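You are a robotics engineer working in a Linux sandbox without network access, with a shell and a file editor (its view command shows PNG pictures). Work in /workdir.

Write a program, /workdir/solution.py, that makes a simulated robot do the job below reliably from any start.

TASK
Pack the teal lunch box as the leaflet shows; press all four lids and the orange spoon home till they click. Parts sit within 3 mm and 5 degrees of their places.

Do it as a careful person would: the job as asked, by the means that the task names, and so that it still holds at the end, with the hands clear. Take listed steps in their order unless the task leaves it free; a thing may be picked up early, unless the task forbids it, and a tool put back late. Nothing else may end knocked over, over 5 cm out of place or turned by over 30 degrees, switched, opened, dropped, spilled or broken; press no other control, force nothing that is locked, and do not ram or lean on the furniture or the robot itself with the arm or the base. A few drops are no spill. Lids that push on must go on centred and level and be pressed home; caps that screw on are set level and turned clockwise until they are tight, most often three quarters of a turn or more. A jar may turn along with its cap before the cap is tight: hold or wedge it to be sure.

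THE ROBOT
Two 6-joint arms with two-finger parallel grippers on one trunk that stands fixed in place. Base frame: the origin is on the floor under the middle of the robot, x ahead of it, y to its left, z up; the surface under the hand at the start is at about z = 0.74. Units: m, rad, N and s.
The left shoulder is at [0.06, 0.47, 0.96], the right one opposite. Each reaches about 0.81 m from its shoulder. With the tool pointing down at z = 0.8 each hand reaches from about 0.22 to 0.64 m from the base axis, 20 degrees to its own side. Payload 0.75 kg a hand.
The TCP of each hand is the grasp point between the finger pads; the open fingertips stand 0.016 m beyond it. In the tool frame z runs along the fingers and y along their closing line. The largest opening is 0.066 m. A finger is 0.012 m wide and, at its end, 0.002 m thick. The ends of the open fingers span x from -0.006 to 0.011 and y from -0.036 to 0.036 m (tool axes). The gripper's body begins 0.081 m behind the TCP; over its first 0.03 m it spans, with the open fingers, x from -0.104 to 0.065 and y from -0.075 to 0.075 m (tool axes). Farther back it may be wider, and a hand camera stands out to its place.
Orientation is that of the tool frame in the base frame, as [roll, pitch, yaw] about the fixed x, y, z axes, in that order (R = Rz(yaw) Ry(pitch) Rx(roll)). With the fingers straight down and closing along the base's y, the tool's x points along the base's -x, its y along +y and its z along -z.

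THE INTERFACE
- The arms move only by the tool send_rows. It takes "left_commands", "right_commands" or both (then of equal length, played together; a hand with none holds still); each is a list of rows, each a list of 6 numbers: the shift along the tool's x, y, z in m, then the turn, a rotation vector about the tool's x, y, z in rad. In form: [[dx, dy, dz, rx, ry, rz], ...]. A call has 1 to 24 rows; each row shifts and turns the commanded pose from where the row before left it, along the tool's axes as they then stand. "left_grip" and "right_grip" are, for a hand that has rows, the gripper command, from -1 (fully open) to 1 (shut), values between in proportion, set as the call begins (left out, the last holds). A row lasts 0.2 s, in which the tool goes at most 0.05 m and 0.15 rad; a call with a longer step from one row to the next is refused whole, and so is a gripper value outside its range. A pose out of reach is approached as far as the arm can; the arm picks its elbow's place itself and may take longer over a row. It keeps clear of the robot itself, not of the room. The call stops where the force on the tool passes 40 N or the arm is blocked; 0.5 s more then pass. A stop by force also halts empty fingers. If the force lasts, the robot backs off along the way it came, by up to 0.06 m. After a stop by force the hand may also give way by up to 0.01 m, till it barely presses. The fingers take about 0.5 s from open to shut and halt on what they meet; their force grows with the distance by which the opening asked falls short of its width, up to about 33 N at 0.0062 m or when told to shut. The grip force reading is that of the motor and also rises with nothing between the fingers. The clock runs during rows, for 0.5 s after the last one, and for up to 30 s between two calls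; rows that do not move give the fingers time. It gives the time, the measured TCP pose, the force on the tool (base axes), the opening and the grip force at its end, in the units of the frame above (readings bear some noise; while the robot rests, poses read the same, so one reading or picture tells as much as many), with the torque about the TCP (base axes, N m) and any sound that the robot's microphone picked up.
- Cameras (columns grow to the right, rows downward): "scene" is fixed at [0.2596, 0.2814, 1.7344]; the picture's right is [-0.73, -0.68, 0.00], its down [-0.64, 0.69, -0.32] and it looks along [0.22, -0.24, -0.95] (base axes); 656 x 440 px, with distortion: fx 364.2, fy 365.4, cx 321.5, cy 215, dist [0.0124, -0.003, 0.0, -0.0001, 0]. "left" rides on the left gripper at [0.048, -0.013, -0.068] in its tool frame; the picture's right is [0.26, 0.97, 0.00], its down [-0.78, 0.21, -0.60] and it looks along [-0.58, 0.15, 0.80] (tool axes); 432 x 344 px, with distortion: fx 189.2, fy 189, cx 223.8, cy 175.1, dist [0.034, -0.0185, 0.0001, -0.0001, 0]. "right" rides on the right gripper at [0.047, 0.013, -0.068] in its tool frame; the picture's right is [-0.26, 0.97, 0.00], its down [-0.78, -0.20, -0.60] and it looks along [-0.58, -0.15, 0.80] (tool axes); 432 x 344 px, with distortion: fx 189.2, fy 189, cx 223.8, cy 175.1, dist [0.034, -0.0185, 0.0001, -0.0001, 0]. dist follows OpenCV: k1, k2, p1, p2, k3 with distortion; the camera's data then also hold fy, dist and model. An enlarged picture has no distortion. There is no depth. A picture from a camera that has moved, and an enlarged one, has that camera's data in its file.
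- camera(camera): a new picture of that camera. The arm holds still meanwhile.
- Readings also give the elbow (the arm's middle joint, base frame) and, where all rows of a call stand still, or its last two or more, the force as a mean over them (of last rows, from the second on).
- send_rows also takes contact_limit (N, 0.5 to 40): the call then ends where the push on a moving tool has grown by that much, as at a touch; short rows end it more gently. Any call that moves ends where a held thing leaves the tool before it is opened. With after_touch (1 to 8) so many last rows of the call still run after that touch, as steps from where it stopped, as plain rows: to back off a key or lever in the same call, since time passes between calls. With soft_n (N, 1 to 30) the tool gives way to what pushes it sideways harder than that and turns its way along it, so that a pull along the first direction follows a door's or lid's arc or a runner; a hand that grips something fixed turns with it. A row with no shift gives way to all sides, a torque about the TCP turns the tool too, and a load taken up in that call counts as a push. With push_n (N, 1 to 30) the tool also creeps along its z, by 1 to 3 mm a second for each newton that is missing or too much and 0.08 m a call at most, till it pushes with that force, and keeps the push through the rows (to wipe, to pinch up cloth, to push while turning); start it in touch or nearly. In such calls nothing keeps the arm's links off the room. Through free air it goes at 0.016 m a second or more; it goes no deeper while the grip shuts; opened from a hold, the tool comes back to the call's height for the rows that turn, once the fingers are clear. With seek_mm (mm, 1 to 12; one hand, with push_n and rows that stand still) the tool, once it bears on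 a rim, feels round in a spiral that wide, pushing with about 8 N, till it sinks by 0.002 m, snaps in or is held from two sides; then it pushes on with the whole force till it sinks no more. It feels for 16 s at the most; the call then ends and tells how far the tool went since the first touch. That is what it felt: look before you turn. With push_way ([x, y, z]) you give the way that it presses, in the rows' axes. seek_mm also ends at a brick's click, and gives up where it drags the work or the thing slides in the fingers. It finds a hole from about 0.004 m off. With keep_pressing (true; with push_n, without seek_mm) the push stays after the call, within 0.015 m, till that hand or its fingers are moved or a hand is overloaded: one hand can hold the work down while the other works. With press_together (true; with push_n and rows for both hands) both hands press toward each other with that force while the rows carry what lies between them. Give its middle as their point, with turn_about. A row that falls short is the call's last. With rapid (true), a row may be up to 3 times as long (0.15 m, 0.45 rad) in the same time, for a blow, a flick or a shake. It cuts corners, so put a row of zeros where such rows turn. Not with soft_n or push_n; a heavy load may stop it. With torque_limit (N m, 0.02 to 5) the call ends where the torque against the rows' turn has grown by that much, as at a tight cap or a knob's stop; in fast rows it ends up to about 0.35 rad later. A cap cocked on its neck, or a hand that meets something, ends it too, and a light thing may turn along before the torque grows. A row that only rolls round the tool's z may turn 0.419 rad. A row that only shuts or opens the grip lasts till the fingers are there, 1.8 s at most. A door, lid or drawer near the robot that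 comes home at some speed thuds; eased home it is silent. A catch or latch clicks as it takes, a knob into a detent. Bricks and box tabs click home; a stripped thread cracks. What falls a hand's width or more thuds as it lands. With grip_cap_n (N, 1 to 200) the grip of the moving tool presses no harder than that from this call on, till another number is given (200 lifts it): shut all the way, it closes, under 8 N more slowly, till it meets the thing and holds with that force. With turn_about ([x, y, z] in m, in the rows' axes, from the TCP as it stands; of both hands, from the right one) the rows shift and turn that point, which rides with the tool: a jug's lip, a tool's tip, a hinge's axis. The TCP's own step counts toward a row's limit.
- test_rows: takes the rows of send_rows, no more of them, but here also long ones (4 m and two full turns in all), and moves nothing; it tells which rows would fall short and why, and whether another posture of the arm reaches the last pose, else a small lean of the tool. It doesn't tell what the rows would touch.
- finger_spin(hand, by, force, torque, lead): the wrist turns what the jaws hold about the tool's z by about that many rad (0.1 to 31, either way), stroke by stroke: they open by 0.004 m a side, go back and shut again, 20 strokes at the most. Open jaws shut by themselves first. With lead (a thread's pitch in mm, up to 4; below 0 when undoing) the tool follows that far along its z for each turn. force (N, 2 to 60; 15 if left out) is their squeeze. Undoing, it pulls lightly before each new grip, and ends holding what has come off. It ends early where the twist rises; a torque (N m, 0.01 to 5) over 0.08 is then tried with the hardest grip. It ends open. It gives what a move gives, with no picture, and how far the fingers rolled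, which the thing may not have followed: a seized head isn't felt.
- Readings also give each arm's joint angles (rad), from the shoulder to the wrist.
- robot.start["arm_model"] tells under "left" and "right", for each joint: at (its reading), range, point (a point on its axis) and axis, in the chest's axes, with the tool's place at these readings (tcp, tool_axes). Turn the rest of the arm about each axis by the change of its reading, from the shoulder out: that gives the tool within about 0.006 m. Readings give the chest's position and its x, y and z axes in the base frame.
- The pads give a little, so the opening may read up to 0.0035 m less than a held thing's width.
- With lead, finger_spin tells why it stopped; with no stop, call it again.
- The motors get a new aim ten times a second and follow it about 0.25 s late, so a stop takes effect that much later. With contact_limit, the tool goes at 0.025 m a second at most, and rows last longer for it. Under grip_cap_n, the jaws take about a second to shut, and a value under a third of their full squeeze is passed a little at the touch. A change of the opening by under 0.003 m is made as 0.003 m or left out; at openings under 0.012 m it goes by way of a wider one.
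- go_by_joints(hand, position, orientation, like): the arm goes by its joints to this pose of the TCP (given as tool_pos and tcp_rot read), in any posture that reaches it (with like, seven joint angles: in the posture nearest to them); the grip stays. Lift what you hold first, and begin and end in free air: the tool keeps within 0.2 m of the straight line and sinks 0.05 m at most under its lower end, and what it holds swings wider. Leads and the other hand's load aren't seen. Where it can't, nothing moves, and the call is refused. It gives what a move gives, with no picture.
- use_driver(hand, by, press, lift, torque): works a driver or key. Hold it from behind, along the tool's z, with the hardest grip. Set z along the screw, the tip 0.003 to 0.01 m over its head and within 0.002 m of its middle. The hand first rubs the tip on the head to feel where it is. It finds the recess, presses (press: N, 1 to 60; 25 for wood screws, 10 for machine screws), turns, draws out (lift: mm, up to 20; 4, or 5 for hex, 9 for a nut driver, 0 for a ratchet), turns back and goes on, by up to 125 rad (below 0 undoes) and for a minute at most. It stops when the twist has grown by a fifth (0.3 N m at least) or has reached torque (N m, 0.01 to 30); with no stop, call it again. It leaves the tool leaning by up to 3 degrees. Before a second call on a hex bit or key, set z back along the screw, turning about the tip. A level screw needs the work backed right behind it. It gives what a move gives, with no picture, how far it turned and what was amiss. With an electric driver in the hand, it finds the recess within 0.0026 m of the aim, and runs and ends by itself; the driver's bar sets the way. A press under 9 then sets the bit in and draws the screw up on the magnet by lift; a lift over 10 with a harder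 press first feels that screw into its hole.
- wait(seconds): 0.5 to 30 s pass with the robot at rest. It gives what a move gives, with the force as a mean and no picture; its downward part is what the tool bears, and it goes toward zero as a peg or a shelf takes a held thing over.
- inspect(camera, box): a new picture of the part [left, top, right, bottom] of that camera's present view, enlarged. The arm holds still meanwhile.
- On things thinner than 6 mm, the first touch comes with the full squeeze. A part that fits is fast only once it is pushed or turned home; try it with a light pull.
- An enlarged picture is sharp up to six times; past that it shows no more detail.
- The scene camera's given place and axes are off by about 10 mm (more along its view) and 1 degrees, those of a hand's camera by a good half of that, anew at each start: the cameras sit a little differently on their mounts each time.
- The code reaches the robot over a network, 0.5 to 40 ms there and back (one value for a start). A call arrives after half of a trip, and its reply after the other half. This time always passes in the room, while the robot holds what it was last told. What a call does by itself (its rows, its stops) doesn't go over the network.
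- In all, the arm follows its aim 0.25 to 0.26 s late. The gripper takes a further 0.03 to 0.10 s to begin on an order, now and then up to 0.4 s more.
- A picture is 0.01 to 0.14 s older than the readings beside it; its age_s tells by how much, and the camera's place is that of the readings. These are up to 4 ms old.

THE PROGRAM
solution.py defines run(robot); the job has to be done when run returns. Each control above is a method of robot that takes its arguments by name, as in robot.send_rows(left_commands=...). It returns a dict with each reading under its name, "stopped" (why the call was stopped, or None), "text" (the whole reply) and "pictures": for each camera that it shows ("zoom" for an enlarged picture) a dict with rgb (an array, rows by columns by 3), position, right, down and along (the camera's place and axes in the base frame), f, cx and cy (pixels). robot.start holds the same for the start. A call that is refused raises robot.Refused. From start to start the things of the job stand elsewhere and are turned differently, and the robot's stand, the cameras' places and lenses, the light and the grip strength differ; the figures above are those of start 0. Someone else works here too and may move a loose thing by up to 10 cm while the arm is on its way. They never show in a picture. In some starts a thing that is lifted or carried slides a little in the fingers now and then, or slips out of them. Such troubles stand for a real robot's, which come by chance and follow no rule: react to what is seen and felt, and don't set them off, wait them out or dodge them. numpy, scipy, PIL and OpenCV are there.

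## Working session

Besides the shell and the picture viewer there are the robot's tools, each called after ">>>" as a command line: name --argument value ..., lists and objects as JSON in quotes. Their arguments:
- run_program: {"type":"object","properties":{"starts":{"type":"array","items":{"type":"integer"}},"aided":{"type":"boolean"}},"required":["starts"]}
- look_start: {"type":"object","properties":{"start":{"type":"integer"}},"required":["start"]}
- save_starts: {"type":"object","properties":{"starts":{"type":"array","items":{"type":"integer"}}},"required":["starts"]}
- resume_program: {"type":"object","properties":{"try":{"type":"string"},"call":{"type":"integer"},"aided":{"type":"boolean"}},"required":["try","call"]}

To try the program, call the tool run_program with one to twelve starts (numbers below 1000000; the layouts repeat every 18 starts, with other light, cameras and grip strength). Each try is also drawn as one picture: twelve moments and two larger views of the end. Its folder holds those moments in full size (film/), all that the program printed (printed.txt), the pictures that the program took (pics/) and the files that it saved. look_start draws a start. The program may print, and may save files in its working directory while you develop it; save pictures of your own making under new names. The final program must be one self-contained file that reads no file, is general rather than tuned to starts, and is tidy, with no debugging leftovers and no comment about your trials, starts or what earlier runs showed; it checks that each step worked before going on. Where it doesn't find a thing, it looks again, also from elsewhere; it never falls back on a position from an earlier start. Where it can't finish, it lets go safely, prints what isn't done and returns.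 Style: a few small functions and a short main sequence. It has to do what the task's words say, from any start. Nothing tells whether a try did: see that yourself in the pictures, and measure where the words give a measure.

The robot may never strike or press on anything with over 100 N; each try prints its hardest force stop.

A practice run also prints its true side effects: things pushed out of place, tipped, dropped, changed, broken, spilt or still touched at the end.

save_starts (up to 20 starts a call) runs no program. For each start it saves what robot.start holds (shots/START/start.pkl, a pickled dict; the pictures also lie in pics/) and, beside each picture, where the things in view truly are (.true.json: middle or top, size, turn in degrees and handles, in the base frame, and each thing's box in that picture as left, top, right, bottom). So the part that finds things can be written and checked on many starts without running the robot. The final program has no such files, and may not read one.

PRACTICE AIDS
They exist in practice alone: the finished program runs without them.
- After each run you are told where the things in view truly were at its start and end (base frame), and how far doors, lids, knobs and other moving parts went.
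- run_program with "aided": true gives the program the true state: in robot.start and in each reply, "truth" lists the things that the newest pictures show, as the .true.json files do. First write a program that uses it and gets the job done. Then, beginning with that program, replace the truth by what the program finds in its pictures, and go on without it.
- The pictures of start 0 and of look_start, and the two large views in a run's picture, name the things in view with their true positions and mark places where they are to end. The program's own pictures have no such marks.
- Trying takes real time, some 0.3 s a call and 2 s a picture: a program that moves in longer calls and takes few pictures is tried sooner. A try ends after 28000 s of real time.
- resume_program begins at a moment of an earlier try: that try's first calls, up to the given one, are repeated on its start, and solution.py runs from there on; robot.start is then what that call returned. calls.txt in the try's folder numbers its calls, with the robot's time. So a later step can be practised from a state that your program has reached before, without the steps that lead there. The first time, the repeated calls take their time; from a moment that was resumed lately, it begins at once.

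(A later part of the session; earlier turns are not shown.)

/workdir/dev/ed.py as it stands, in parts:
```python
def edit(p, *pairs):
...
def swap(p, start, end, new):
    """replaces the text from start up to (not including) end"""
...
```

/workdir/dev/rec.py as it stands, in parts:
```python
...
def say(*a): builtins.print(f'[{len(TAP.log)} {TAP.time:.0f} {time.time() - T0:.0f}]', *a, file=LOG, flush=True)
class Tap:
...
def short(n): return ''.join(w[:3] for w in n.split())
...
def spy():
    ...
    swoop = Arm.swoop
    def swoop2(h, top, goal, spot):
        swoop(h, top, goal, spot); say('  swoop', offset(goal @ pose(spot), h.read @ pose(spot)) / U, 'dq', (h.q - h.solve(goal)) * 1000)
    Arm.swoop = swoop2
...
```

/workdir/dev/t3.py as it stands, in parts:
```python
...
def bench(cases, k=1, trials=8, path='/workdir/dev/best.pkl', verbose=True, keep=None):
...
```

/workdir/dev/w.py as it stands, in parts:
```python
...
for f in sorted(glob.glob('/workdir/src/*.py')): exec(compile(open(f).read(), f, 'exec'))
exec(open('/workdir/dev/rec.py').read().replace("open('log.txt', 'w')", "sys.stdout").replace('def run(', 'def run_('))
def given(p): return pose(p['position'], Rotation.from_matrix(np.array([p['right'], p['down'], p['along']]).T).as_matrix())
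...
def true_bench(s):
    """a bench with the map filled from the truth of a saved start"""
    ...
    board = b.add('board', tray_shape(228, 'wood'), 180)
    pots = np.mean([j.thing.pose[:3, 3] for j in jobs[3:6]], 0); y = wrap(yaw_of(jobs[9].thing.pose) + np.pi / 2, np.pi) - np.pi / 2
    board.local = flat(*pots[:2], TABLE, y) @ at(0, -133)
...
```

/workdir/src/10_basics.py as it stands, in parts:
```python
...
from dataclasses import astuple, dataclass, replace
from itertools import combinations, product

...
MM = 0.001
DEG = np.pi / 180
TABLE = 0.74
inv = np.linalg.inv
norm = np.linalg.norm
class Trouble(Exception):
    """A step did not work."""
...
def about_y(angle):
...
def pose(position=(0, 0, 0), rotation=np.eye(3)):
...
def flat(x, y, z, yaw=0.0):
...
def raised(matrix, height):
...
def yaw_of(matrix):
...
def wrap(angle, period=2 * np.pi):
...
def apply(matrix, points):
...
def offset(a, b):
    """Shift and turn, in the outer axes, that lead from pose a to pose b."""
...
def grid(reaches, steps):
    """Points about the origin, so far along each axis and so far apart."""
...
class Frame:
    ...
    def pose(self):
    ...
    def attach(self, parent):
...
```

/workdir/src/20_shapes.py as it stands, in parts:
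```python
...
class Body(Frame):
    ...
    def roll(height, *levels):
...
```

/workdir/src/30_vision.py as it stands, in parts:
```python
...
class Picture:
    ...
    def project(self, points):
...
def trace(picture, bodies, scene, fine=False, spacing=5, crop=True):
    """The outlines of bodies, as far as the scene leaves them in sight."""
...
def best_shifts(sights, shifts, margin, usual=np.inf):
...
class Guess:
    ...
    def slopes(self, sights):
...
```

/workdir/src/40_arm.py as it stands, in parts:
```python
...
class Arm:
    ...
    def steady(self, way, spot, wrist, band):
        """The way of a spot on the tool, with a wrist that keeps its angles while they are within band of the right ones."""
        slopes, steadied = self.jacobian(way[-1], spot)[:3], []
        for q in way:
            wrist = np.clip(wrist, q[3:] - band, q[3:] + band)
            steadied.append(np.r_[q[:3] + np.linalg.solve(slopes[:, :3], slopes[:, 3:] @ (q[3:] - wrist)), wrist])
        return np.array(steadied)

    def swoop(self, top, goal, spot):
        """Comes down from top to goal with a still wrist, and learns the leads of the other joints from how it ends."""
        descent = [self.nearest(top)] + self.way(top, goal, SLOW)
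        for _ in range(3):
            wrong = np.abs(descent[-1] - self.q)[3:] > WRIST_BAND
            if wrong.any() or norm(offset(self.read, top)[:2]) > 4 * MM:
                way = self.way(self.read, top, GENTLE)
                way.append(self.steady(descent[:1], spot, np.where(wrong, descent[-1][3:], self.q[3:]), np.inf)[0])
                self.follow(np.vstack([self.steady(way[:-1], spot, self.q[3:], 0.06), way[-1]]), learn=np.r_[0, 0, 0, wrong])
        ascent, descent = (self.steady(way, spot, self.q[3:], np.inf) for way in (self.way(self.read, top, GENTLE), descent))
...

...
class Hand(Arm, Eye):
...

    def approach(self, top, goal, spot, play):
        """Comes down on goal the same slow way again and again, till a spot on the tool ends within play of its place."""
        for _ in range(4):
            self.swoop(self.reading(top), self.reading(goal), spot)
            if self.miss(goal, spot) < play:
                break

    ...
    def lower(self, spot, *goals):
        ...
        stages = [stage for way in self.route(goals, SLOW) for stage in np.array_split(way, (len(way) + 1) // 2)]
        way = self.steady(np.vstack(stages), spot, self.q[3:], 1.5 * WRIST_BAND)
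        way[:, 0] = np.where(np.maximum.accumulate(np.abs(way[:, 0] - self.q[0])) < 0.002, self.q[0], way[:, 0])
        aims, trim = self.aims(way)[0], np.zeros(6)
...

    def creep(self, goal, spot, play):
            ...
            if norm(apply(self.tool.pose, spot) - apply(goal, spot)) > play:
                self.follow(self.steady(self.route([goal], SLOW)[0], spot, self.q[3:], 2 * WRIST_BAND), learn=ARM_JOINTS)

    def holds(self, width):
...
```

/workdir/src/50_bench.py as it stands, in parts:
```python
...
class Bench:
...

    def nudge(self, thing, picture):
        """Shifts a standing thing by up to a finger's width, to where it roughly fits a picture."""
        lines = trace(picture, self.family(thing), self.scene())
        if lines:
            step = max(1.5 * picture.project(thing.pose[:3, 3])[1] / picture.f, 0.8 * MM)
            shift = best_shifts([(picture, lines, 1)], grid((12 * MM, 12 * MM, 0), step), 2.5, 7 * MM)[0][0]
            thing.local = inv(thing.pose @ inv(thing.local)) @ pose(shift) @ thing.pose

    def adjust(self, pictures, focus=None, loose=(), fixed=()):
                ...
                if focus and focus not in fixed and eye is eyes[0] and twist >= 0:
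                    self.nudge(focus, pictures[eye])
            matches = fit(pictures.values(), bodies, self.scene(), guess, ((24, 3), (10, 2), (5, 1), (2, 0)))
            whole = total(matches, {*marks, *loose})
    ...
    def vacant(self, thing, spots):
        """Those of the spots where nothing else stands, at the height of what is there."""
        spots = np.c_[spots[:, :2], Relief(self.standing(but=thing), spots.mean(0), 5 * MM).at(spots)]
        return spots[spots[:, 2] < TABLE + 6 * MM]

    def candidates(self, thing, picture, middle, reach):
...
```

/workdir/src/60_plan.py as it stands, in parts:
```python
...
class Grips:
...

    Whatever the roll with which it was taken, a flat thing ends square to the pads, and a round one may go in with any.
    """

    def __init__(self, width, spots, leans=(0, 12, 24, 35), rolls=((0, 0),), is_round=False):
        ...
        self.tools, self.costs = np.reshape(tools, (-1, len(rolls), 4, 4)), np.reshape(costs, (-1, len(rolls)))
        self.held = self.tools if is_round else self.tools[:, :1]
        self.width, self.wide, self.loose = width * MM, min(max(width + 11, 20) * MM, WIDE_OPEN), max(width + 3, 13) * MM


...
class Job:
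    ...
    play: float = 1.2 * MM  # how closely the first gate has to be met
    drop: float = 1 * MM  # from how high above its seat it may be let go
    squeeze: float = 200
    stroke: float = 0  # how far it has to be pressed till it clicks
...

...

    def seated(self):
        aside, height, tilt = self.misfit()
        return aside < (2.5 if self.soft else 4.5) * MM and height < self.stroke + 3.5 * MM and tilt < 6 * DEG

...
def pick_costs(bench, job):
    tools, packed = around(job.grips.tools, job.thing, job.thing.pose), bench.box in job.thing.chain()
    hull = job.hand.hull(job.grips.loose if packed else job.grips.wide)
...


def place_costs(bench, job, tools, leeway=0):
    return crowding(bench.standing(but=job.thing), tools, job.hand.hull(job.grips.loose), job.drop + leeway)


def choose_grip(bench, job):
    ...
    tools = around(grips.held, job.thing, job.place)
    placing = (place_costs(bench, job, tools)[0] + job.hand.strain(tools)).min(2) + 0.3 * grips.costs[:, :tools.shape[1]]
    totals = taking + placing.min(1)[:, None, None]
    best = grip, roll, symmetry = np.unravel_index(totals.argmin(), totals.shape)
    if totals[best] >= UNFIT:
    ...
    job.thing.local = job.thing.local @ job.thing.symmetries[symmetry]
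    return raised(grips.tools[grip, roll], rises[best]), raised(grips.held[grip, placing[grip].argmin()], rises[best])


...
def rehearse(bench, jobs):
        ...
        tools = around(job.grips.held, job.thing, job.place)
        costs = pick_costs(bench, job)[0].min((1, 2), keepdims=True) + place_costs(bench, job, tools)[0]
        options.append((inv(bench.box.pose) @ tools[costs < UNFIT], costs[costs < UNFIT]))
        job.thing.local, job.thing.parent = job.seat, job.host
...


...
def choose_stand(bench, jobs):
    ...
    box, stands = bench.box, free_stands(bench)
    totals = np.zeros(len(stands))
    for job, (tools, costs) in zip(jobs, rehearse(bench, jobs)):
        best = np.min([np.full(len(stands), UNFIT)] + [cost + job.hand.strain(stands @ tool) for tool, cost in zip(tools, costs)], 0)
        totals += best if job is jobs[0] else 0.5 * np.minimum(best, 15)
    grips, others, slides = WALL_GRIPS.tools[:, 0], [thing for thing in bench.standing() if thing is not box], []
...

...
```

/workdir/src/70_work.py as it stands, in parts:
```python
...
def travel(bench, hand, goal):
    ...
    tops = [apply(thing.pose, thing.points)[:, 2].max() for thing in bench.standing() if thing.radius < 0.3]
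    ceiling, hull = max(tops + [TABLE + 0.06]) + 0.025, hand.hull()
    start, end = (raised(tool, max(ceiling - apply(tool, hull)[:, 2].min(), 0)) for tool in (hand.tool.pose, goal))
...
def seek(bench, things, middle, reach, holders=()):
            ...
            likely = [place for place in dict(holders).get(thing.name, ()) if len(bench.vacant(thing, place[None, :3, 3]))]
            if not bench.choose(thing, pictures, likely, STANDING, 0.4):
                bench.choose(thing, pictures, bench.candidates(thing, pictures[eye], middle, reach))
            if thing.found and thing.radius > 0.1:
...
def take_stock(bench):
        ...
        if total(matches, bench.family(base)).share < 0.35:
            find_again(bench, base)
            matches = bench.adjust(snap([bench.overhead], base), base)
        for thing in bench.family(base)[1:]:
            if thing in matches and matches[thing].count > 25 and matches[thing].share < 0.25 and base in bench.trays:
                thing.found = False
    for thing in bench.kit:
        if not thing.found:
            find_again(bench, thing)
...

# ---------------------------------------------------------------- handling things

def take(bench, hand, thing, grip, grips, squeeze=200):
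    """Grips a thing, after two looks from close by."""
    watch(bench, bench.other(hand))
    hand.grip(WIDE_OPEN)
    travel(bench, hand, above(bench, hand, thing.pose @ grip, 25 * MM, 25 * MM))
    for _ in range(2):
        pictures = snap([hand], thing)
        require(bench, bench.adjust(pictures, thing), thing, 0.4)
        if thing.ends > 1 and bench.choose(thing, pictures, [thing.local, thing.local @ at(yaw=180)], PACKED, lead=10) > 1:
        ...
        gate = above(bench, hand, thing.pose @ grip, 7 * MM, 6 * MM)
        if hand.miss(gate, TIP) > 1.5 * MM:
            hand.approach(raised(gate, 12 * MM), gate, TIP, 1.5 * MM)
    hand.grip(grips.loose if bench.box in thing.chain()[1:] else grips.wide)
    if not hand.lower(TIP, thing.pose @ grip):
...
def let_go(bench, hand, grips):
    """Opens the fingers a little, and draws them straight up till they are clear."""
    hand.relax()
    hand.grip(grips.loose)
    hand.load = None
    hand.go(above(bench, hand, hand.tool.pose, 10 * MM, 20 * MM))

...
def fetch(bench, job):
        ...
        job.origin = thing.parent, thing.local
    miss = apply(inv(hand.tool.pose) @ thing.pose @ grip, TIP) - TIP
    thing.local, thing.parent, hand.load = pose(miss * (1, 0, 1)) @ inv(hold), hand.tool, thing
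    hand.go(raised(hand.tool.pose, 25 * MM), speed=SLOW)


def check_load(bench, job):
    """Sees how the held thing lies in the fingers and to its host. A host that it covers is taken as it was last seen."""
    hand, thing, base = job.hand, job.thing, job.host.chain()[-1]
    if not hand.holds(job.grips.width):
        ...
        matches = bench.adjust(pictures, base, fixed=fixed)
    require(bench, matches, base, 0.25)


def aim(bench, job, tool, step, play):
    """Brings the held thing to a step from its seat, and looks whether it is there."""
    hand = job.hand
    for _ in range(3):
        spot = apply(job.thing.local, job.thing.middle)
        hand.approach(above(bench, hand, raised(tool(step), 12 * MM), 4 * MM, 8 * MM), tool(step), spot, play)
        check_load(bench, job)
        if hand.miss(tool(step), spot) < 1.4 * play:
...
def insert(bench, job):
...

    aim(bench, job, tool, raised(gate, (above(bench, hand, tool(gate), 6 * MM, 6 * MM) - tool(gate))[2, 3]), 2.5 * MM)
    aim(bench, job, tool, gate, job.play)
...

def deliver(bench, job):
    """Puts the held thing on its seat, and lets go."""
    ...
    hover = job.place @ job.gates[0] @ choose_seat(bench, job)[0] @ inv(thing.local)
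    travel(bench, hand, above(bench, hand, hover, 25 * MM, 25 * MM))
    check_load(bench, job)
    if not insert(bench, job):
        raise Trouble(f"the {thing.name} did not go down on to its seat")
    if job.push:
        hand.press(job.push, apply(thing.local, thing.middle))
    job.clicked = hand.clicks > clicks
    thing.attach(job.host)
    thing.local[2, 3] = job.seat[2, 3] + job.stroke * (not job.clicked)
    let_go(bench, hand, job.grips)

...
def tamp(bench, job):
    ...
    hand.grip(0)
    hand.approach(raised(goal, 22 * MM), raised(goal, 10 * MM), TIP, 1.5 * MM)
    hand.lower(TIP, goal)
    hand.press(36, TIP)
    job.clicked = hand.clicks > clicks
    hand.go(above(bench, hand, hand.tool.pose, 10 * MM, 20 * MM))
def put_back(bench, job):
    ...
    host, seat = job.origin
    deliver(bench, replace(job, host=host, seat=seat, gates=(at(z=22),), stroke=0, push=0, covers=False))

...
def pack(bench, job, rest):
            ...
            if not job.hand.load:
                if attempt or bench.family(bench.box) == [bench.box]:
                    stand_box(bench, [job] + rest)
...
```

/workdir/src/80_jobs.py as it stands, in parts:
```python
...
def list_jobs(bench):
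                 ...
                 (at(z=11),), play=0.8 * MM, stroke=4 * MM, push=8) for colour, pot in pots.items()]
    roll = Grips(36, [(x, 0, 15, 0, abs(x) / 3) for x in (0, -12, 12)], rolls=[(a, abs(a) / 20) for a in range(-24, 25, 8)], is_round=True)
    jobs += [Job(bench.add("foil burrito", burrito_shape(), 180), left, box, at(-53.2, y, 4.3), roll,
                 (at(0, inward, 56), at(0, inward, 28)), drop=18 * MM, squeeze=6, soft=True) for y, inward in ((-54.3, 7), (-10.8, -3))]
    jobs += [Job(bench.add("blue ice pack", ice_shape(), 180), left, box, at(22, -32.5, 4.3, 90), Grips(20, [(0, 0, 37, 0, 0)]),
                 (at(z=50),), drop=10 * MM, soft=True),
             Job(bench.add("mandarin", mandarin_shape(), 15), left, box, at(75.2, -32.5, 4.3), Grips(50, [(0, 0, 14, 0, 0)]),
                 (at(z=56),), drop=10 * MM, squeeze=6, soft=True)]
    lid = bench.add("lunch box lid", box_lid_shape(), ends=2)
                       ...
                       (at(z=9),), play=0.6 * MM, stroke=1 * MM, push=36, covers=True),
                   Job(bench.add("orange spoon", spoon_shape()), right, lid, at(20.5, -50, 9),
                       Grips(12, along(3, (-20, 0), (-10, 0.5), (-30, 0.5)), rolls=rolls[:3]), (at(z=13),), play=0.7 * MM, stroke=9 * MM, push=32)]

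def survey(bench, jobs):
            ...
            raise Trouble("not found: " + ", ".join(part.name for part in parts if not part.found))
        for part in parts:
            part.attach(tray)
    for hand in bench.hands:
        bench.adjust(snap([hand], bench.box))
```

```bash
cd /workdir; ./p <<'EOF'
from ed import *
edit('src/40_arm.py',
'''    def swoop(self, top, goal, spot):
        """Comes down from top to goal with a still wrist, and learns the leads of the other joints from how it ends."""
        descent = [self.nearest(top)] + self.way(top, goal, SLOW)
        for _ in range(3):
            wrong = np.abs(descent[-1] - self.q)[3:] > WRIST_BAND
            if wrong.any() or norm(offset(self.read, top)[:2]) > 4 * MM:
                way = self.way(self.read, top, GENTLE)
                way.append(self.steady(descent[:1], spot, np.where(wrong, descent[-1][3:], self.q[3:]), np.inf)[0])
''','''    def swoop(self, top, goal, spot, wrist):
        """Comes down from top to goal with the wrist at these angles, and learns the other joints' leads from how it ends."""
        descent = [self.nearest(top)] + self.way(top, goal, SLOW)
        for _ in range(3):
            wrong = np.abs(wrist - self.q[3:]) > WRIST_BAND
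            if wrong.any() or norm((apply(self.read, spot) - apply(top, spot))[:2]) > 4 * MM:
                way = self.way(self.read, top, GENTLE)
                way.append(self.steady(descent[:1], spot, np.where(wrong, wrist, self.q[3:]), np.inf)[0])
''',
'''        slopes, steadied = self.jacobian(way[-1], spot)[:3], []
        for q in way:
            wrist = np.clip(wrist, q[3:] - band, q[3:] + band)
            steadied.append(np.r_[q[:3] + np.linalg.solve(slopes[:, :3], slopes[:, 3:] @ (q[3:] - wrist)), wrist])
        return np.array(steadied)
''','''        slopes, steadied = self.jacobian(way[-1], spot)[:3, :3], []
        for q in way:
            wrist = np.clip(wrist, q[3:] - band, q[3:] + band)
            arm, place = q[:3], apply(self.forward(q), spot)
            for _ in range(3):
                arm = arm + np.linalg.solve(slopes, place - apply(self.forward(np.r_[arm, wrist]), spot))
            steadied.append(np.r_[arm, wrist])
        return np.array(steadied)
''',
'''    def approach(self, top, goal, spot, play):
        """Comes down on goal the same slow way again and again, till a spot on the tool ends within play of its place."""
        for _ in range(4):
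            self.swoop(self.reading(top), self.reading(goal), spot)
''','''    def approach(self, top, goal, onward, spot, play):
        """Comes down on goal the same slow way again and again, till a spot on the tool ends within play of its place.

        The wrist is already set for the onward pose, so that it need not move on the way there.
        """
        for _ in range(4):
            self.swoop(self.reading(top), self.reading(goal), spot, self.nearest(self.reading(onward))[3:])
''',
'''        way = self.steady(np.vstack(stages), spot, self.q[3:], 1.5 * WRIST_BAND)
''','''        still = np.abs(stages[-1][-1] - self.q)[3:].max() < 3.5 * WRIST_BAND
        way = self.steady(np.vstack(stages), spot, self.q[3:], np.inf if still else 1.5 * WRIST_BAND)
''',
'''                self.follow(self.steady(self.route([goal], SLOW)[0], spot, self.q[3:], 2 * WRIST_BAND), learn=ARM_JOINTS)
''','''                self.shift(goal, spot, learn=ARM_JOINTS)

    def shift(self, goal, spot, learn=0):
        """Takes a spot on the tool a short way, with a still wrist."""
        self.follow(self.steady(self.route([goal], SLOW)[0], spot, self.q[3:], np.inf), learn)
''')

edit('src/50_bench.py',
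'''    def nudge(self, thing, picture):
        """Shifts a standing thing by up to a finger's width, to where it roughly fits a picture."""
        lines = trace(picture, self.family(thing), self.scene())
        if lines:
            step = max(1.5 * picture.project(thing.pose[:3, 3])[1] / picture.f, 0.8 * MM)
            shift = best_shifts([(picture, lines, 1)], grid((12 * MM, 12 * MM, 0), step), 2.5, 7 * MM)[0][0]
            thing.local = inv(thing.pose @ inv(thing.local)) @ pose(shift) @ thing.pose
''','''    def nudged(self, thing, picture, place):
        """A place for a standing thing, shifted by up to a finger's width to where the thing roughly fits a picture."""
        before, thing.local = thing.local, place
        lines = trace(picture, self.family(thing), self.scene())
        if lines:
            step = max(1.5 * picture.project(thing.pose[:3, 3])[1] / picture.f, 0.8 * MM)
            shift = best_shifts([(picture, lines, 1)], grid((12 * MM, 12 * MM, 0), step), 2.5, 7 * MM)[0][0]
            place = place @ inv(thing.pose) @ pose(shift) @ thing.pose
        thing.local = before
        return place
''',
'''                    self.nudge(focus, pictures[eye])
''','''                    focus.local = self.nudged(focus, pictures[eye], focus.local)
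''',
'''        """Those of the spots where nothing else stands, at the height of what is there."""
        spots = np.c_[spots[:, :2], Relief(self.standing(but=thing), spots.mean(0), 5 * MM).at(spots)]
        return spots[spots[:, 2] < TABLE + 6 * MM]
''','''        """Those of the spots where nothing else stands, nor a twin close by, at the height of what is there."""
        others = self.standing(but=thing)
        spots = np.c_[spots[:, :2], Relief(others, spots.mean(0), 5 * MM).at(spots)]
        for twin in [other for other in others if other.name == thing.name]:
            spots = spots[norm(spots - twin.pose[:3, 3], axis=1) > 25 * MM]
        return spots[spots[:, 2] < TABLE + 6 * MM]
''')

edit('src/60_plan.py',
'''    Whatever the roll with which it was taken, a flat thing ends square to the pads, and a round one may go in with any.
''','''    A flat thing ends square to the pads, whatever the roll with which it was taken; a round one keeps that roll.
''',
'''        self.held = self.tools if is_round else self.tools[:, :1]
''','''        self.held, self.is_round = self.tools if is_round else self.tools[:, :1], is_round
''',
'''    drop: float = 1 * MM  # from how high above its seat it may be let go
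''','''    slack: float = 4.5 * MM  # how far beside its seat it may seem to be
    drop: float = 1 * MM  # from how high above its seat it may be let go
''',
'''        return aside < (2.5 if self.soft else 4.5) * MM and height''','''        return aside < self.slack and height''',
'''    def seated(self):''','''    def stance(self):
        """Where the fingers go to take the thing. A round one that lies close to its seat is wedged toward that."""
        relative = inv(self.place) @ self.thing.pose
        if self.grips.is_round and self.misfit()[0] < 9 * MM:
            return self.place @ flat(relative[0, 3], 0, 0, np.pi * (relative[0, 0] < 0))
        return self.thing.pose

    def seated(self):''',
'''around(job.grips.tools, job.thing, job.thing.pose), bench.box''','''around(job.grips.tools, job.thing, job.stance()), bench.box''',
'''def place_costs(bench, job, tools, leeway=0):
    return crowding(bench.standing(but=job.thing), tools, job.hand.hull(job.grips.loose), job.drop + leeway)
''','''def place_costs(bench, job, tools, leeway=0):
    return crowding(bench.standing(but=job.thing), tools, job.hand.hull(job.grips.loose - leeway), job.drop + leeway)
''',
'''    placing = (place_costs(bench, job, tools)[0] + job.hand.strain(tools)).min(2) + 0.3 * grips.costs[:, :tools.shape[1]]
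    totals = taking + placing.min(1)[:, None, None]
''','''    totals = taking + (place_costs(bench, job, tools)[0] + job.hand.strain(tools)).min(2, keepdims=True)
''',
'''    return raised(grips.tools[grip, roll], rises[best]), raised(grips.held[grip, placing[grip].argmin()], rises[best])
''','''    taken = inv(job.thing.pose) @ job.stance() @ grips.tools[grip, roll]
    return raised(taken, rises[best]), raised(grips.held[grip, roll * grips.is_round], rises[best])
''',
'''        costs = pick_costs(bench, job)[0].min((1, 2), keepdims=True) + place_costs(bench, job, tools)[0]
''','''        costs = pick_costs(bench, job)[0].min(2 if job.grips.is_round else (1, 2), keepdims=True) + place_costs(bench, job, tools)[0]
''')

edit('src/70_work.py',
'''[TABLE + 0.06]) + 0.025''','''[TABLE + 0.06]) + 0.032''',
'''            if not bench.choose(thing, pictures, likely, STANDING, 0.4):
''','''            if not bench.choose(thing, pictures, [bench.nudged(thing, pictures[eye], place) for place in likely], STANDING, 0.4):
''',
'''            if thing in matches and matches[thing].count > 25 and matches[thing].share < 0.25 and base in bench.trays:
                thing.found = False
''','''            if thing in matches and matches[thing].count > 25 and matches[thing].share < 0.25 and base in bench.trays:
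                place = bench.nudged(thing, pictures[bench.overhead], thing.local)
                thing.found = bench.choose(thing, pictures, [place], STANDING, 0.4) > 0
''',
'''            find_again(bench, base)
            matches = bench.adjust(snap([bench.overhead], base), base)
''','''            find_again(bench, base)
            pictures = snap([bench.overhead], base)
            matches = bench.adjust(pictures, base)
''',
'''        if hand.miss(gate, TIP) > 1.5 * MM:
            hand.approach(raised(gate, 12 * MM), gate, TIP, 1.5 * MM)
''','''        if first or hand.miss(gate, TIP) > 1.5 * MM:
            hand.approach(raised(gate, 12 * MM), gate, thing.pose @ grip, TIP, 1.5 * MM)
''',
'''    for _ in range(2):
        pictures = snap([hand], thing)
''','''    for first in (True, False):
        pictures = snap([hand], thing)
''',
'''    """Opens the fingers a little, and draws them straight up till they are clear."""
    hand.relax()
    hand.grip(grips.loose)
    hand.load = None
''','''    """Opens the fingers a little, and draws them up along their pads till they are clear."""
    hand.relax()
    hand.grip(grips.loose)
    hand.load, across = None, hand.tool.pose[:3, 1]
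    hand.shift(pose(14 * MM * ((0, 0, 1) - across[2] * across)) @ hand.tool.pose, TIP)
''',
'''    miss = apply(inv(hand.tool.pose) @ thing.pose @ grip, TIP) - TIP
    thing.local, thing.parent, hand.load = pose(miss * (1, 0, 1)) @ inv(hold), hand.tool, thing
    hand.go(raised(hand.tool.pose, 25 * MM), speed=SLOW)
''','''    miss = apply(inv(hand.tool.pose) @ thing.pose @ grip, TIP) - TIP
    square, tray = thing.pose @ hold @ pose(-miss * (1, 0, 1)), thing.parent
    thing.local, thing.parent, hand.load = pose(miss * (1, 0, 1)) @ inv(hold), hand.tool, thing
    if abs(grip[2, 1] - hold[2, 1]) > 0.05 and tray in bench.trays:
        hand.go(square, speed=SLOW)  # what is taken askew jams in its holder; at full stretch the tray comes along a little
        tray.local = pose((apply(hand.tool.pose, TIP) - apply(square, TIP)) * (1, 1, 0)) @ tray.local
    hand.go(raised(hand.tool.pose, 25 * MM), speed=SLOW)
''',
'''    require(bench, matches, base, 0.25)


def aim(bench, job, tool, step, play):
    """Brings the held thing to a step from its seat, and looks whether it is there."""
    hand = job.hand
    for _ in range(3):
        spot = apply(job.thing.local, job.thing.middle)
        hand.approach(above(bench, hand, raised(tool(step), 12 * MM), 4 * MM, 8 * MM), tool(step), spot, play)
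''','''    if not job.covers or job.misfit()[1] > 18 * MM:
        require(bench, matches, base, 0.25)


def aim(bench, job, tool, step, onward, play):
    """Brings the held thing to a step from its seat, and looks whether it is there."""
    hand = job.hand
    for _ in range(3):
        spot = apply(job.thing.local, job.thing.middle)
        hand.approach(above(bench, hand, raised(tool(step), 12 * MM), 4 * MM, 8 * MM), tool(step), tool(onward), spot, play)
''')
swap('src/70_work.py','''    aim(bench, job, tool, raised(gate, (above''','''def deliver(''','''    clear, end = raised(gate, (above(bench, hand, tool(gate), 6 * MM, 6 * MM) - tool(gate))[2, 3]), pose((0, 0, rise))
    onward = gate if gates else raised(end, 4 * MM)
    aim(bench, job, tool, clear, clear if job.soft else onward, 2.5 * MM)
    aim(bench, job, tool, gate, onward, job.play)
    spot, end = apply(thing.local, thing.middle), raised(end, 2 * MM if job.soft else -1.5 * MM)
    free = hand.lower(spot, *map(tool, gates), tool(end))
    check_load(bench, job)
    for _ in range(2):
        if job.soft and free and hand.miss(tool(end), spot) > 1.5 * MM:
            hand.creep(tool(end), spot, 1.2 * MM)
            check_load(bench, job)
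    aside, height, tilt = job.misfit()
    return aside < job.slack and height < rise + job.stroke + 4.5 * MM and (tilt < 1.1 * DEG or not job.covers)


''')
edit('src/70_work.py',
'''    travel(bench, hand, above(bench, hand, hover, 25 * MM, 25 * MM))
    check_load''','''    travel(bench, hand, above(bench, hand, hover, 25 * MM, 32 * MM))
    check_load''',
'''    if job.push:
        hand.press(job.push, apply(thing.local, thing.middle))
    job.clicked = hand.clicks > clicks
''','''    if job.push:
        hand.press(job.push, apply(thing.local, thing.middle))
    job.clicked = hand.clicks > clicks
    if job.push == FIRM and not job.clicked:
        raise Trouble(f"the {thing.name} did not click")
''',
'''    hand.approach(raised(goal, 22 * MM), raised(goal, 10 * MM), TIP, 1.5 * MM)
    hand.lower(TIP, goal)
    hand.press(36, TIP)
''','''    hand.approach(raised(goal, 22 * MM), raised(goal, 10 * MM), goal, TIP, 1.5 * MM)
    hand.lower(TIP, goal)
    hand.press(FIRM, TIP)
''',
'''gates=(at(z=22),), stroke=0''','''gates=(at(z=22),), slack=4.5 * MM, stroke=0''',
'''                if attempt or bench.family(bench.box) == [bench.box]:''','''                if attempt or job.covers or bench.family(bench.box) == [bench.box]:''',
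'''# ---------------------------------------------------------------- handling things
''','''# ---------------------------------------------------------------- handling things

FIRM = 36  # N, the hardest push for a part that clicks

''')
edit('src/80_jobs.py',
'''[(x, 0, 15, 0, abs(x) / 3) for x in (0, -12, 12)], rolls=[(a, abs(a) / 20) for a in range(-24, 25, 8)]''','''[(x, 0, 17, 0, abs(x) / 3) for x in (0, -12, 12)], rolls=[(a, abs(a) / 30) for a in range(-28, 29, 4)]''',
'''                 (at(0, inward, 56), at(0, inward, 28)), drop=18 * MM, squeeze=6, soft=True) for y, inward in ((-54.3, 7), (-10.8, -3))]''',
'''                 (at(z=56),), slack=2.3 * MM, drop=14 * MM, squeeze=6, soft=True) for y in (-54.3, -10.8)]''',
'''(at(z=50),), drop=10 * MM''','''(at(z=50),), slack=2.3 * MM, drop=10 * MM''',
'''(at(z=56),), drop=10 * MM''','''(at(z=56),), slack=2.3 * MM, drop=10 * MM''',
'push=36','push=FIRM', 'at(20.5, -50, 9)','at(21.2, -50, 9)','play=0.7 * MM, stroke=9 * MM, push=32','play=0.7 * MM, slack=2.2 * MM, stroke=9 * MM, push=FIRM',
'''        for part in parts:
            part.attach(tray)
''','''        for one, twin in combinations(parts, 2):
            if one.name == twin.name:
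                one.local, twin.local = sorted((one.local, twin.local), key=lambda place: norm(place[:3, 3] - hand.shoulder))
        for part in parts:
            part.attach(tray)
''')
edit('dev/rec.py',
'''    def swoop2(h, top, goal, spot):
        swoop(h, top, goal, spot); say('  swoop', offset(goal @ pose(spot), h.read @ pose(spot)) / U, 'dq', (h.q - h.solve(goal)) * 1000)''',
'''    def swoop2(h, top, goal, spot, wrist):
        n = len(TAP.log); swoop(h, top, goal, spot, wrist); say('  swoop', len(TAP.log) - n, offset(goal @ pose(spot), h.read @ pose(spot)) / U, 'dq', (h.q[3:] - wrist) * 1000)
    tv = g['travel']
    def tv2(b, h, goal):
        r = h.reading(goal); tv(b, h, goal); say('  swoop travel', h.side[0], offset(r, h.read) / U)
    g['travel'] = tv2''')
EOF
cat dev/ed.py; cat dev/geo.py | head -50
```

```text
def edit(p, *pairs):
    p = '/workdir/' + p; s = open(p).read()
    for a, b in zip(pairs[::2], pairs[1::2]):
        assert s.count(a) == 1, (p, s.count(a), a)
        s = s.replace(a, b)
    open(p, 'w').write(s)
def swap(p, start, end, new):
    """replaces the text from start up to (not including) end"""
    p = '/workdir/' + p; s = open(p).read(); assert s.count(start) == 1, (p, s.count(start), start)
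    i = s.index(start); j = s.index(end, i + 1) if end else len(s)
    open(p, 'w').write(s[:i] + new + s[j:])
# refine shape parameters: per-picture free pose, shared parameters (linearised, robust)
from w import *
def refine(make, p0, sights, prior=spread(3,3,3,1,1,1), iters=5, sig=2.0, reach=3, verbose=True):
    """make(**p)->pieces; sights: list of (body, [pictures], scene)"""
    names=list(p0); p=dict(p0)
    for it in range(iters):
        pieces=make(**p); alt=[make(**{**p,k:p[k]+0.1}) for k in names]
        H=np.eye(len(names))/sig**2; g=-np.array([p[k]-p0[k] for k in names])/sig**2; hits=cnt=0
        for body,pics,scene in sights:
            body.pieces=pieces
            G=Guess({body:prior}); m=fit(pics,[body],scene,G,((3,0),(2,0)))[body]; hits+=m.hits; cnt+=m.count
            S=[(P,l) for P in pics for l in trace(P,[body],scene,fine=True)]
            if not S: continue
            e,c=map(np.vstack,zip(*(find_edges(*s,reach) for s in S))); j=(np.abs(e)+99*(c==0)).argmin(1); e,c=e[np.arange(len(j)),j],c[np.arange(len(j)),j]
            A=G.slopes(S); B=[]
            for P,l in S:
                k=pieces.index(l.piece); V=l.piece.points
                # each sample lies between two vertices: find them
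                i0,i1=np.triu_indices(len(V),1); d=V[i1]-V[i0]; L=(d*d).sum(1)+1e-14
                if len(i0)>4000:
                    near=norm(l.points[:,None]-V,axis=2).argmin(1); dV=np.array([(a[k].points-V)[near] for a in alt])
                else:
                    t=np.clip(((l.points[:,None]-V[i0])*d).sum(2)/L,0,1); dist=norm(V[i0]+t[...,None]*d-l.points[:,None],axis=2)+1e-4*np.sqrt(L); b=dist.argmin(1); t=t[np.arange(len(b)),b][:,None]
                    dV=np.array([(a[k].points-V)[i0[b]]*(1-t)+(a[k].points-V)[i1[b]]*t for a in alt])
                B.append(np.einsum('pnk,nk->np',dV@body.pose[:3,:3].T,sensitivity(P,l)[:,:3])/0.1)
            B=np.vstack(B); w=c/(1+(e/1.2)**2)**2
            Haa=(A.T*w)@A+np.eye(6); Hab=(A.T*w)@B; K=np.linalg.solve(Haa,Hab)
            H+=(B.T*w)@B-Hab.T@K; g+=(B.T*w)@e-K.T@((A.T*w)@e-G.offsets())
        d=np.linalg.solve(H,g); p={k:p[k]+1.3*x for k,x in zip(names,d)}
        if verbose: print(it,f'{hits/cnt:.3f}',{k:round(float(v),2) for k,v in p.items()})
    print('sd',dict(zip(names,np.sqrt(np.diag(inv(H))).round(2).tolist())))
    return p
def gather(runs,index,held=None,minshare=0.4,every=1,limit=40):
    out=[]
    for run in runs:
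        R=Replay(run); seen=[]
        for e in R.S:
            if e[0] in seen: continue
            seen.append(e[0])
            if e[1] is None: continue
            b,jobs,P,focus,loose=R.at(e[0]); 
            for k in np.atleast_1d(index):
                t=jobs[k].thing
                if e[1]!=t.name or not t.found: continue
                if focus is not t and t.parent is not jobs[k].hand.tool: continue
                if len(seen)%every: continue
                M=b.adjust(P,focus,loose)
                if M[t].share>minshare: out.append((t,list(P.values()),b.scene(),b,jobs,run,e[0]))
    print(len(out),'looks'); return out[:limit]
```

```bash
cd /workdir; ./p <<'EOF'
from ed import *
edit('src/40_arm.py','''apply(self.forward(np.r_[arm, wrist]), spot))
''','''apply(self.forward(np.r_[arm, wrist]), spot))
                arm[2] = max(arm[2], self.bend + 0.1)
''')
EOF
cat > dev/t6.py <<'EOF'
from w import *
for s in map(int, sys.argv[1:] or range(18)):
    b,jobs=true_bench(s)
    for j in jobs: j.thing.attach(b.trays[j.hand is b.right])
    if norm(jobs[1].thing.pose[:3,3]-b.right.shoulder)>norm(jobs[2].thing.pose[:3,3]-b.right.shoulder): jobs[1].thing.local,jobs[2].thing.local=jobs[2].thing.local,jobs[1].thing.local
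    r=choose_stand(b,jobs)
    if r: b.box.local=r[2]
    out=[f'{s}: box {(b.box.pose[:2,3]/MM).round()} {yaw_of(b.box.pose)/DEG:.0f}']
    for k,j in enumerate(jobs):
        try:
            g,h=choose_grip(b,j); par,loc=j.thing.parent,j.thing.local
            j.thing.parent,j.thing.local=j.hand.tool,inv(h); w,rise=choose_seat(b,j)
            e=Rotation.from_matrix(g[:3,:3]@about_y(np.pi)).as_euler("yxz")/DEG; t=j.place@w@h
            d=norm((t[:3,3]-j.hand.length*t[:3,2]-j.hand.shoulder)[:2])/MM
            if k not in (4,6,7,8): out.append(f'{short(j.thing.name)[:4]} l{-e[0]:.0f} r{e[1]:.0f} ^{rise/MM:.0f} d{d:.0f}'.replace('-0 ','0 ').replace(' r0','').replace(' ^0',''))
        except Trouble as t: out.append(f'{short(j.thing.name)} FAIL')
        j.thing.parent,j.thing.local=j.host,j.seat
    print(*out,sep=' | ')
EOF
python3 dev/t6.py
```

```text
0: box [367.   3.] -90 | lond l12 d553 | shod l0 d544 | shod l24 d475 | greg l24 d499 | yelq l24 ^4 d568 | foib l0 r-24 d539 | foib l0 r20 ^9 d473 | blui l12 ^3 d542 | man l24 ^9 d548 | lunb l12 d530 | oras l0 d541
1: box [348.  15.] -92 | lond l12 d552 | shod l0 d545 | shod l12 d497 | greg l24 d478 | yelq l24 ^4 d547 | foib l0 r-24 d520 | foib l0 r20 ^9 d452 | blui l0 ^6 d542 | man l12 ^6 d557 | lunb l12 d528 | oras l0 d544
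2: box [353.  34.] -90 | lond l24 d535 | shod l12 d544 | shod l24 d498 | greg l12 d480 | yelq l24 d548 | foib l0 r-24 d506 | foib l0 r20 ^9 d439 | blui l0 ^3 d529 | man l12 ^6 d544 | lunb l12 d548 | oras l12 d522
3: box [400. 104.] -87 | lond l35 d532 | shod l43 r-5 ^5 d577 | shod l35 r-16 ^3 d555 | greg l12 d459 | yelq l12 d544 | foib l0 r-24 d486 | foib l0 r20 ^9 d408 | blui l0 ^6 d499 | man l12 ^4 d523 | lunb l35 d559 | oras l35 d539
4: box [369. 124.] -94 | lond l24 d542 | shodiv FAIL | shod l43 ^4 d583 | greg l24 d404 | yelq l12 d511 | foib l0 r-24 d457 | foib l0 r20 ^9 d370 | blui l0 ^3 d460 | man l12 ^3 d484 | lunb l35 d561 | oras l35 d538
5: box [402.  18.] -91 | lond l24 d551 | shod l12 r-5 d553 | shod l24 r-5 d505 | greg l24 d507 | yelq l24 ^4 d573 | foib l12 r-24 d519 | foib l0 r20 ^9 d477 | blui l12 ^6 d544 | man l24 ^9 d555 | lunb l24 d528 | oras l12 d533
6: box [367.  11.] -96 | lond l24 d520 | shod l12 d536 | shod l12 d506 | greg l24 d492 | yelq l24 ^4 d557 | foib l0 r-24 d539 | foib l0 r24 ^11 d453 | blui l12 ^3 d527 | man l12 ^10 d560 | lunb l12 d534 | oras l12 d511
7: box [398.  25.] 1 | lond l24 d557 | shod l12 d545 | shod l24 d535 | greg l12 d455 | yelq l12 d534 | foib l0 r-24 d503 | foib l24 r24 ^12 d576 | blui l24 ^6 d532 | man l24 ^9 d552 | lunb l24 d555 | oras l12 d535
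8: box [435.  78.] -83 | lond l35 d549 | shod l43 ^4 d558 | shod l35 r-5 d542 | greg l24 d482 | yelq l24 d562 | foib l0 r-24 d526 | foib l0 r20 ^9 d454 | blui l0 ^6 d544 | man l12 ^6 d559 | lunb l35 d569 | oras l35 d541
9: box [363.  19.] -92 | lond l24 d527 | shod l12 d537 | shod l12 d508 | greg l24 d483 | yelq l24 ^4 d551 | foib l0 r-24 d526 | foib l0 r20 ^9 d455 | blui l0 ^6 d545 | man l12 ^6 d560 | lunb l12 d540 | oras l12 d514
10: box [398.  19.] -171 | lond l24 d542 | shod l24 d554 | shod l24 d531 | greg l24 d557 | yelq l12 d543 | foib l24 r28 ^4 d585 | foib l0 r-20 ^9 d523 | blui l0 ^6 d528 | man l0 ^8 d505 | lunb l24 d540 | oras l35 d560
11: box [379.  15.] -3 | lond l24 d547 | shod l12 d522 | shod l12 d541 | greg l12 d445 | yelq l12 d535 | foib l0 r-24 d499 | foib l24 r24 ^12 d568 | blui l24 ^6 d531 | man l24 ^9 d550 | lunb l24 d543 | oras l0 d537
12: box [391.  37.] -84 | lond l12 d537 | shod l24 d534 | shod l24 d507 | greg l24 d485 | yelq l24 ^4 d556 | foib l0 r-24 d523 | foib l0 r20 ^9 d461 | blui l12 ^3 d531 | man l12 ^6 d565 | lunb l24 d543 | oras l12 d541
13: box [402.  63.] -93 | lond l12 d551 | shod l35 r-5 d567 | shod l35 r-5 ^3 d532 | greg l24 d472 | yelq l24 d545 | foib l0 r-24 d522 | foib l0 r20 ^9 d439 | blui l0 ^6 d529 | man l12 ^6 d544 | lunb l35 d532 | oras l24 d534
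14: box [354.   5.] 92 | lond l0 d538 | shod l24 d537 | shod l35 d549 | greg l12 d568 | yelq l12 d458 | foib l12 r24 d545 | foib l24 r-24 ^12 d577 | blui l12 ^6 d527 | man l12 ^6 d468 | lunb l12 d525 | oras l24 d525
15: box [492. -14.] 169 | lond l24 d550 | shod l35 d552 | shod l35 d534 | greguapot FAIL | redsalpot FAIL | yelq l24 ^3 d569 | grepotlid FAIL | foibur FAIL | foibur FAIL | bluicepac FAIL | man l12 ^6 d547 | lunb l35 d572 | oraspo FAIL
16: box [379. 129.] -90 | lond l35 d530 | shodiv FAIL | shod l43 r-5 ^6 d575 | greg l12 d429 | yelq l12 d515 | foib l0 r-24 d457 | foib l0 r20 ^9 d374 | blui l0 ^3 d465 | man l0 ^8 d509 | lunb l35 d563 | oras l35 d548
17: box [348.  33.] 98 | lond l12 d524 | shod l24 d554 | shod l35 d556 | greg l12 d550 | yelq l12 d436 | foib l12 r24 d522 | foib l24 r-24 ^12 d543 | blui l0 ^3 d521 | man l12 ^6 d434 | lunb l12 d548 | oras l24 d552
```

```bash
cd /workdir; ./p <<'EOF'
from ed import *
edit('dev/w.py','y = wrap(yaw_of(jobs[9].thing.pose) + np.pi / 2, np.pi) - np.pi / 2','P = sorted((j.thing.pose[:2, 3] for j in jobs[3:6]), key=lambda p: p[1]); y = np.arctan2(*(P[2] - P[0])[::-1]) + np.pi')
edit('src/60_plan.py','''    totals = np.zeros(len(stands))
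''','''    totals, urgent = np.zeros(len(stands)), list(takewhile(lambda job: job.hand is jobs[0].hand, jobs))
''','''best if job is jobs[0] else 0.5 * np.minimum(best, 15)''','''best if job in urgent else 0.4 * np.minimum(best, 15)''')
edit('src/10_basics.py','combinations, product','combinations, product, takewhile')
edit('dev/t6.py','''    r=choose_stand(b,jobs)
    if r: b.box.local=r[2]
    out=[f'{s}: box {(b.box.pose[:2,3]/MM).round()} {yaw_of(b.box.pose)/DEG:.0f}']
    for k,j in enumerate(jobs):
''','''    out=[f'{s}:']
    for k,j in enumerate(jobs):
        r=choose_stand(b,jobs[k:]) if k in (0,3,13) else None
        if r: b.box.local=r[2]; out.append(f'BOX {(b.box.pose[:2,3]/MM).round()} {yaw_of(b.box.pose)/DEG:.0f}')
''')
EOF
python3 dev/t6.py 0 3 4 7 8 10 11 13 14 15 16 17
```

```text
0: | lond l24 d531 | shod l24 d547 | shod l24 d521 | greg l24 ^3 d553 | yelquepot FAIL | yelpotlid FAIL | foib l12 r-24 d587 | foib l0 r20 ^9 d539 | blui l35 ^4 d562 | man FAIL | lunb l35 d539 | oras l24 d526
3: | BOX [400. 104.] -87 | lond l35 d532 | shod l43 r-5 ^5 d577 | shod l35 r-16 ^3 d555 | greg l12 d459 | yelq l12 d544 | foib l0 r-24 d486 | foib l0 r20 ^9 d408 | blui l0 ^6 d499 | man l12 ^4 d523 | lunb l35 d559 | oras l35 d539
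4: | BOX [393.  84.] 2 | londiv FAIL | shod l24 d544 | shod l43 ^4 d534 | greg l0 d435 | yelq l0 d528 | foib l0 r-24 d453 | foib l12 r24 ^11 d543 | blui l12 ^6 d517 | man l12 ^3 d544 | lunb l35 d589 | oras l12 d583
7: | BOX [398.  25.] 1 | lond l24 d557 | shod l12 d545 | shod l24 d535 | greg l12 d455 | yelq l12 d534 | foib l0 r-24 d503 | foib l24 r24 ^12 d576 | blui l24 ^6 d532 | man l24 ^9 d552 | lunb l24 d555 | oras l12 d535
8: | BOX [423.  78.] -83 | lond l35 d540 | shod l43 ^4 d553 | shod l35 r-5 d537 | greg l24 d474 | yelq l24 d555 | foib l0 r-24 d517 | foib l0 r20 ^9 d446 | blui l0 ^6 d536 | man l12 ^6 d551 | lunb l35 d571 | oras l35 d534
10: | BOX [398.  19.] -171 | lond l24 d542 | shod l24 d554 | shod l24 d531 | greg l24 d557 | yelq l12 d543 | foib l24 r28 ^4 d585 | foib l0 r-20 ^9 d523 | blui l0 ^6 d528 | man l0 ^8 d505 | lunb l24 d540 | oras l35 d560
11: | BOX [391.  15.] -3 | lond l24 d552 | shod l12 d529 | shod l12 d549 | BOX [391.  55.] 3 | greg l12 d428 | yelq l12 d506 | foib l0 r-24 d475 | foib l12 r24 ^11 d571 | blui l12 ^6 d537 | man l12 ^4 d564 | BOX [415. -33.] 3 | lunb l12 d536 | oras l0 d531
13: | BOX [414.  63.] -87 | lond l24 d537 | shod l35 r-5 d557 | shod l35 r-5 ^3 d521 | greg l24 d479 | yelq l24 d558 | foib l0 r-24 d524 | foib l0 r20 ^9 d450 | blui l0 ^6 d540 | man l12 ^6 d555 | lunb l35 d548 | oras l24 d542
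14: | BOX [366.  21.] -106 | lond l24 d521 | shod l12 d557 | shod l12 r-5 d525 | greg l12 d512 | yelq l24 d549 | foib l0 r-24 d541 | foib l0 r20 ^9 d447 | blui l0 ^3 d536 | man l12 ^6 d551 | lunb l12 d539 | oras l12 d525
15: | BOX [384.   2.] -107 | lond l24 d516 | shod l12 d549 | shod l12 d515 | BOX [372.  18.] -95 | greg l12 d509 | yelq l24 ^4 d554 | foib l0 r-24 d536 | foib l0 r20 ^9 d459 | blui l12 ^6 d524 | man l12 ^10 d551 | lunb l12 d543 | oras l12 d519
16: | BOX [391. 145.] -78 | lond l43 ^3 d566 | shod l43 ^6 d587 | shod l43 r-5 ^7 d559 | BOX [379. 129.] -90 | greg l12 d429 | yelq l12 d515 | foib l0 r-24 d457 | foib l0 r20 ^9 d374 | blui l0 ^3 d465 | man l0 ^8 d509 | lunb l35 d563 | oras l35 d548
17: | BOX [384.   9.] 2 | lond l12 d555 | shod l12 d525 | shod l24 d516 | BOX [396.  73.] 2 | greg l12 d417 | yelq l12 d500 | foib l0 r-24 d463 | foib l12 r24 ^11 d554 | blui l12 ^6 d527 | man l12 ^3 d554 | BOX [384.  -7.] 2 | lunb l12 d541 | oras l0 d529
```

```bash
cd /workdir; ./p <<'EOF'
from ed import *
edit('src/60_plan.py','''best if job in urgent else 0.4 * np.minimum(best, 15)''','''best + 2 * UNFIT * (best == UNFIT) if job is jobs[0] else np.minimum(best, 20) * (1 if job in urgent else 0.35)''')
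edit('dev/t6.py','''        r=choose_stand(b,jobs[k:]) if k in (0,3,13) else None
''','''        try: loc=j.thing.local; choose_grip(b,j); j.thing.local=loc; need=False
        except Trouble: need=True
        r=choose_stand(b,jobs[k:]) if k in (0,3,13) or need else None
''')
from w import *
b,jobs=true_bench(0)
print([(short(t.name),(t.pose[:2,3]/MM).round(),round(yaw_of(t.pose)/DEG)) for t in b.kit], len(free_stands(b)))
EOF
python3 dev/t6.py 4 16
```

```text
[('tealunbox', array([475.,  -5.]), -90), ('londiv', array([ 525., -283.]), -85), ('shodiv', array([ 577., -218.]), -85), ('shodiv', array([ 586., -338.]), -85), ('greguapot', array([590., 177.]), 2), ('redsalpot', array([558., 326.]), 115), ('yelquepot', array([587., 253.]), 2), ('grepotlid', array([503., 250.]), 2), ('redpotlid', array([506., 174.]), 2), ('yelpotlid', array([478., 329.]), -84), ('foibur', array([415., 291.]), -88), ('foibur', array([340., 288.]), -88), ('bluicepac', array([319., 178.]), 125), ('man', array([421., 178.]), 2), ('lunboxlid', array([ 362., -295.]), -85), ('oraspo', array([ 481., -286.]), -85), ('tra', array([ 442., -290.]), -85), ('boa', array([448., 224.]), -78), ('sur', array([ 442., -290.]), -85), ('sur', array([448., 224.]), -78)] 1
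4: | BOX [357. 124.] -94 | lond l24 d535 | BOX [381. 132.] -76 | shod l43 ^4 d573 | shod l43 ^4 d546 | greg l24 d406 | yelq l12 d521 | foib l0 r-24 d443 | foib l0 r20 ^9 d385 | blui l0 ^3 d472 | man l12 ^3 d496 | BOX [357. 124.] -94 | lunb l35 d554 | oras l35 d532
16: | BOX [391. 145.] -78 | lond l43 ^3 d566 | shod l43 ^6 d587 | shod l43 r-5 ^7 d559 | BOX [379. 129.] -90 | greg l12 d429 | yelq l12 d515 | foib l0 r-24 d457 | foib l0 r20 ^9 d374 | blui l0 ^3 d465 | man l0 ^8 d509 | lunb l35 d563 | oras l35 d548
```

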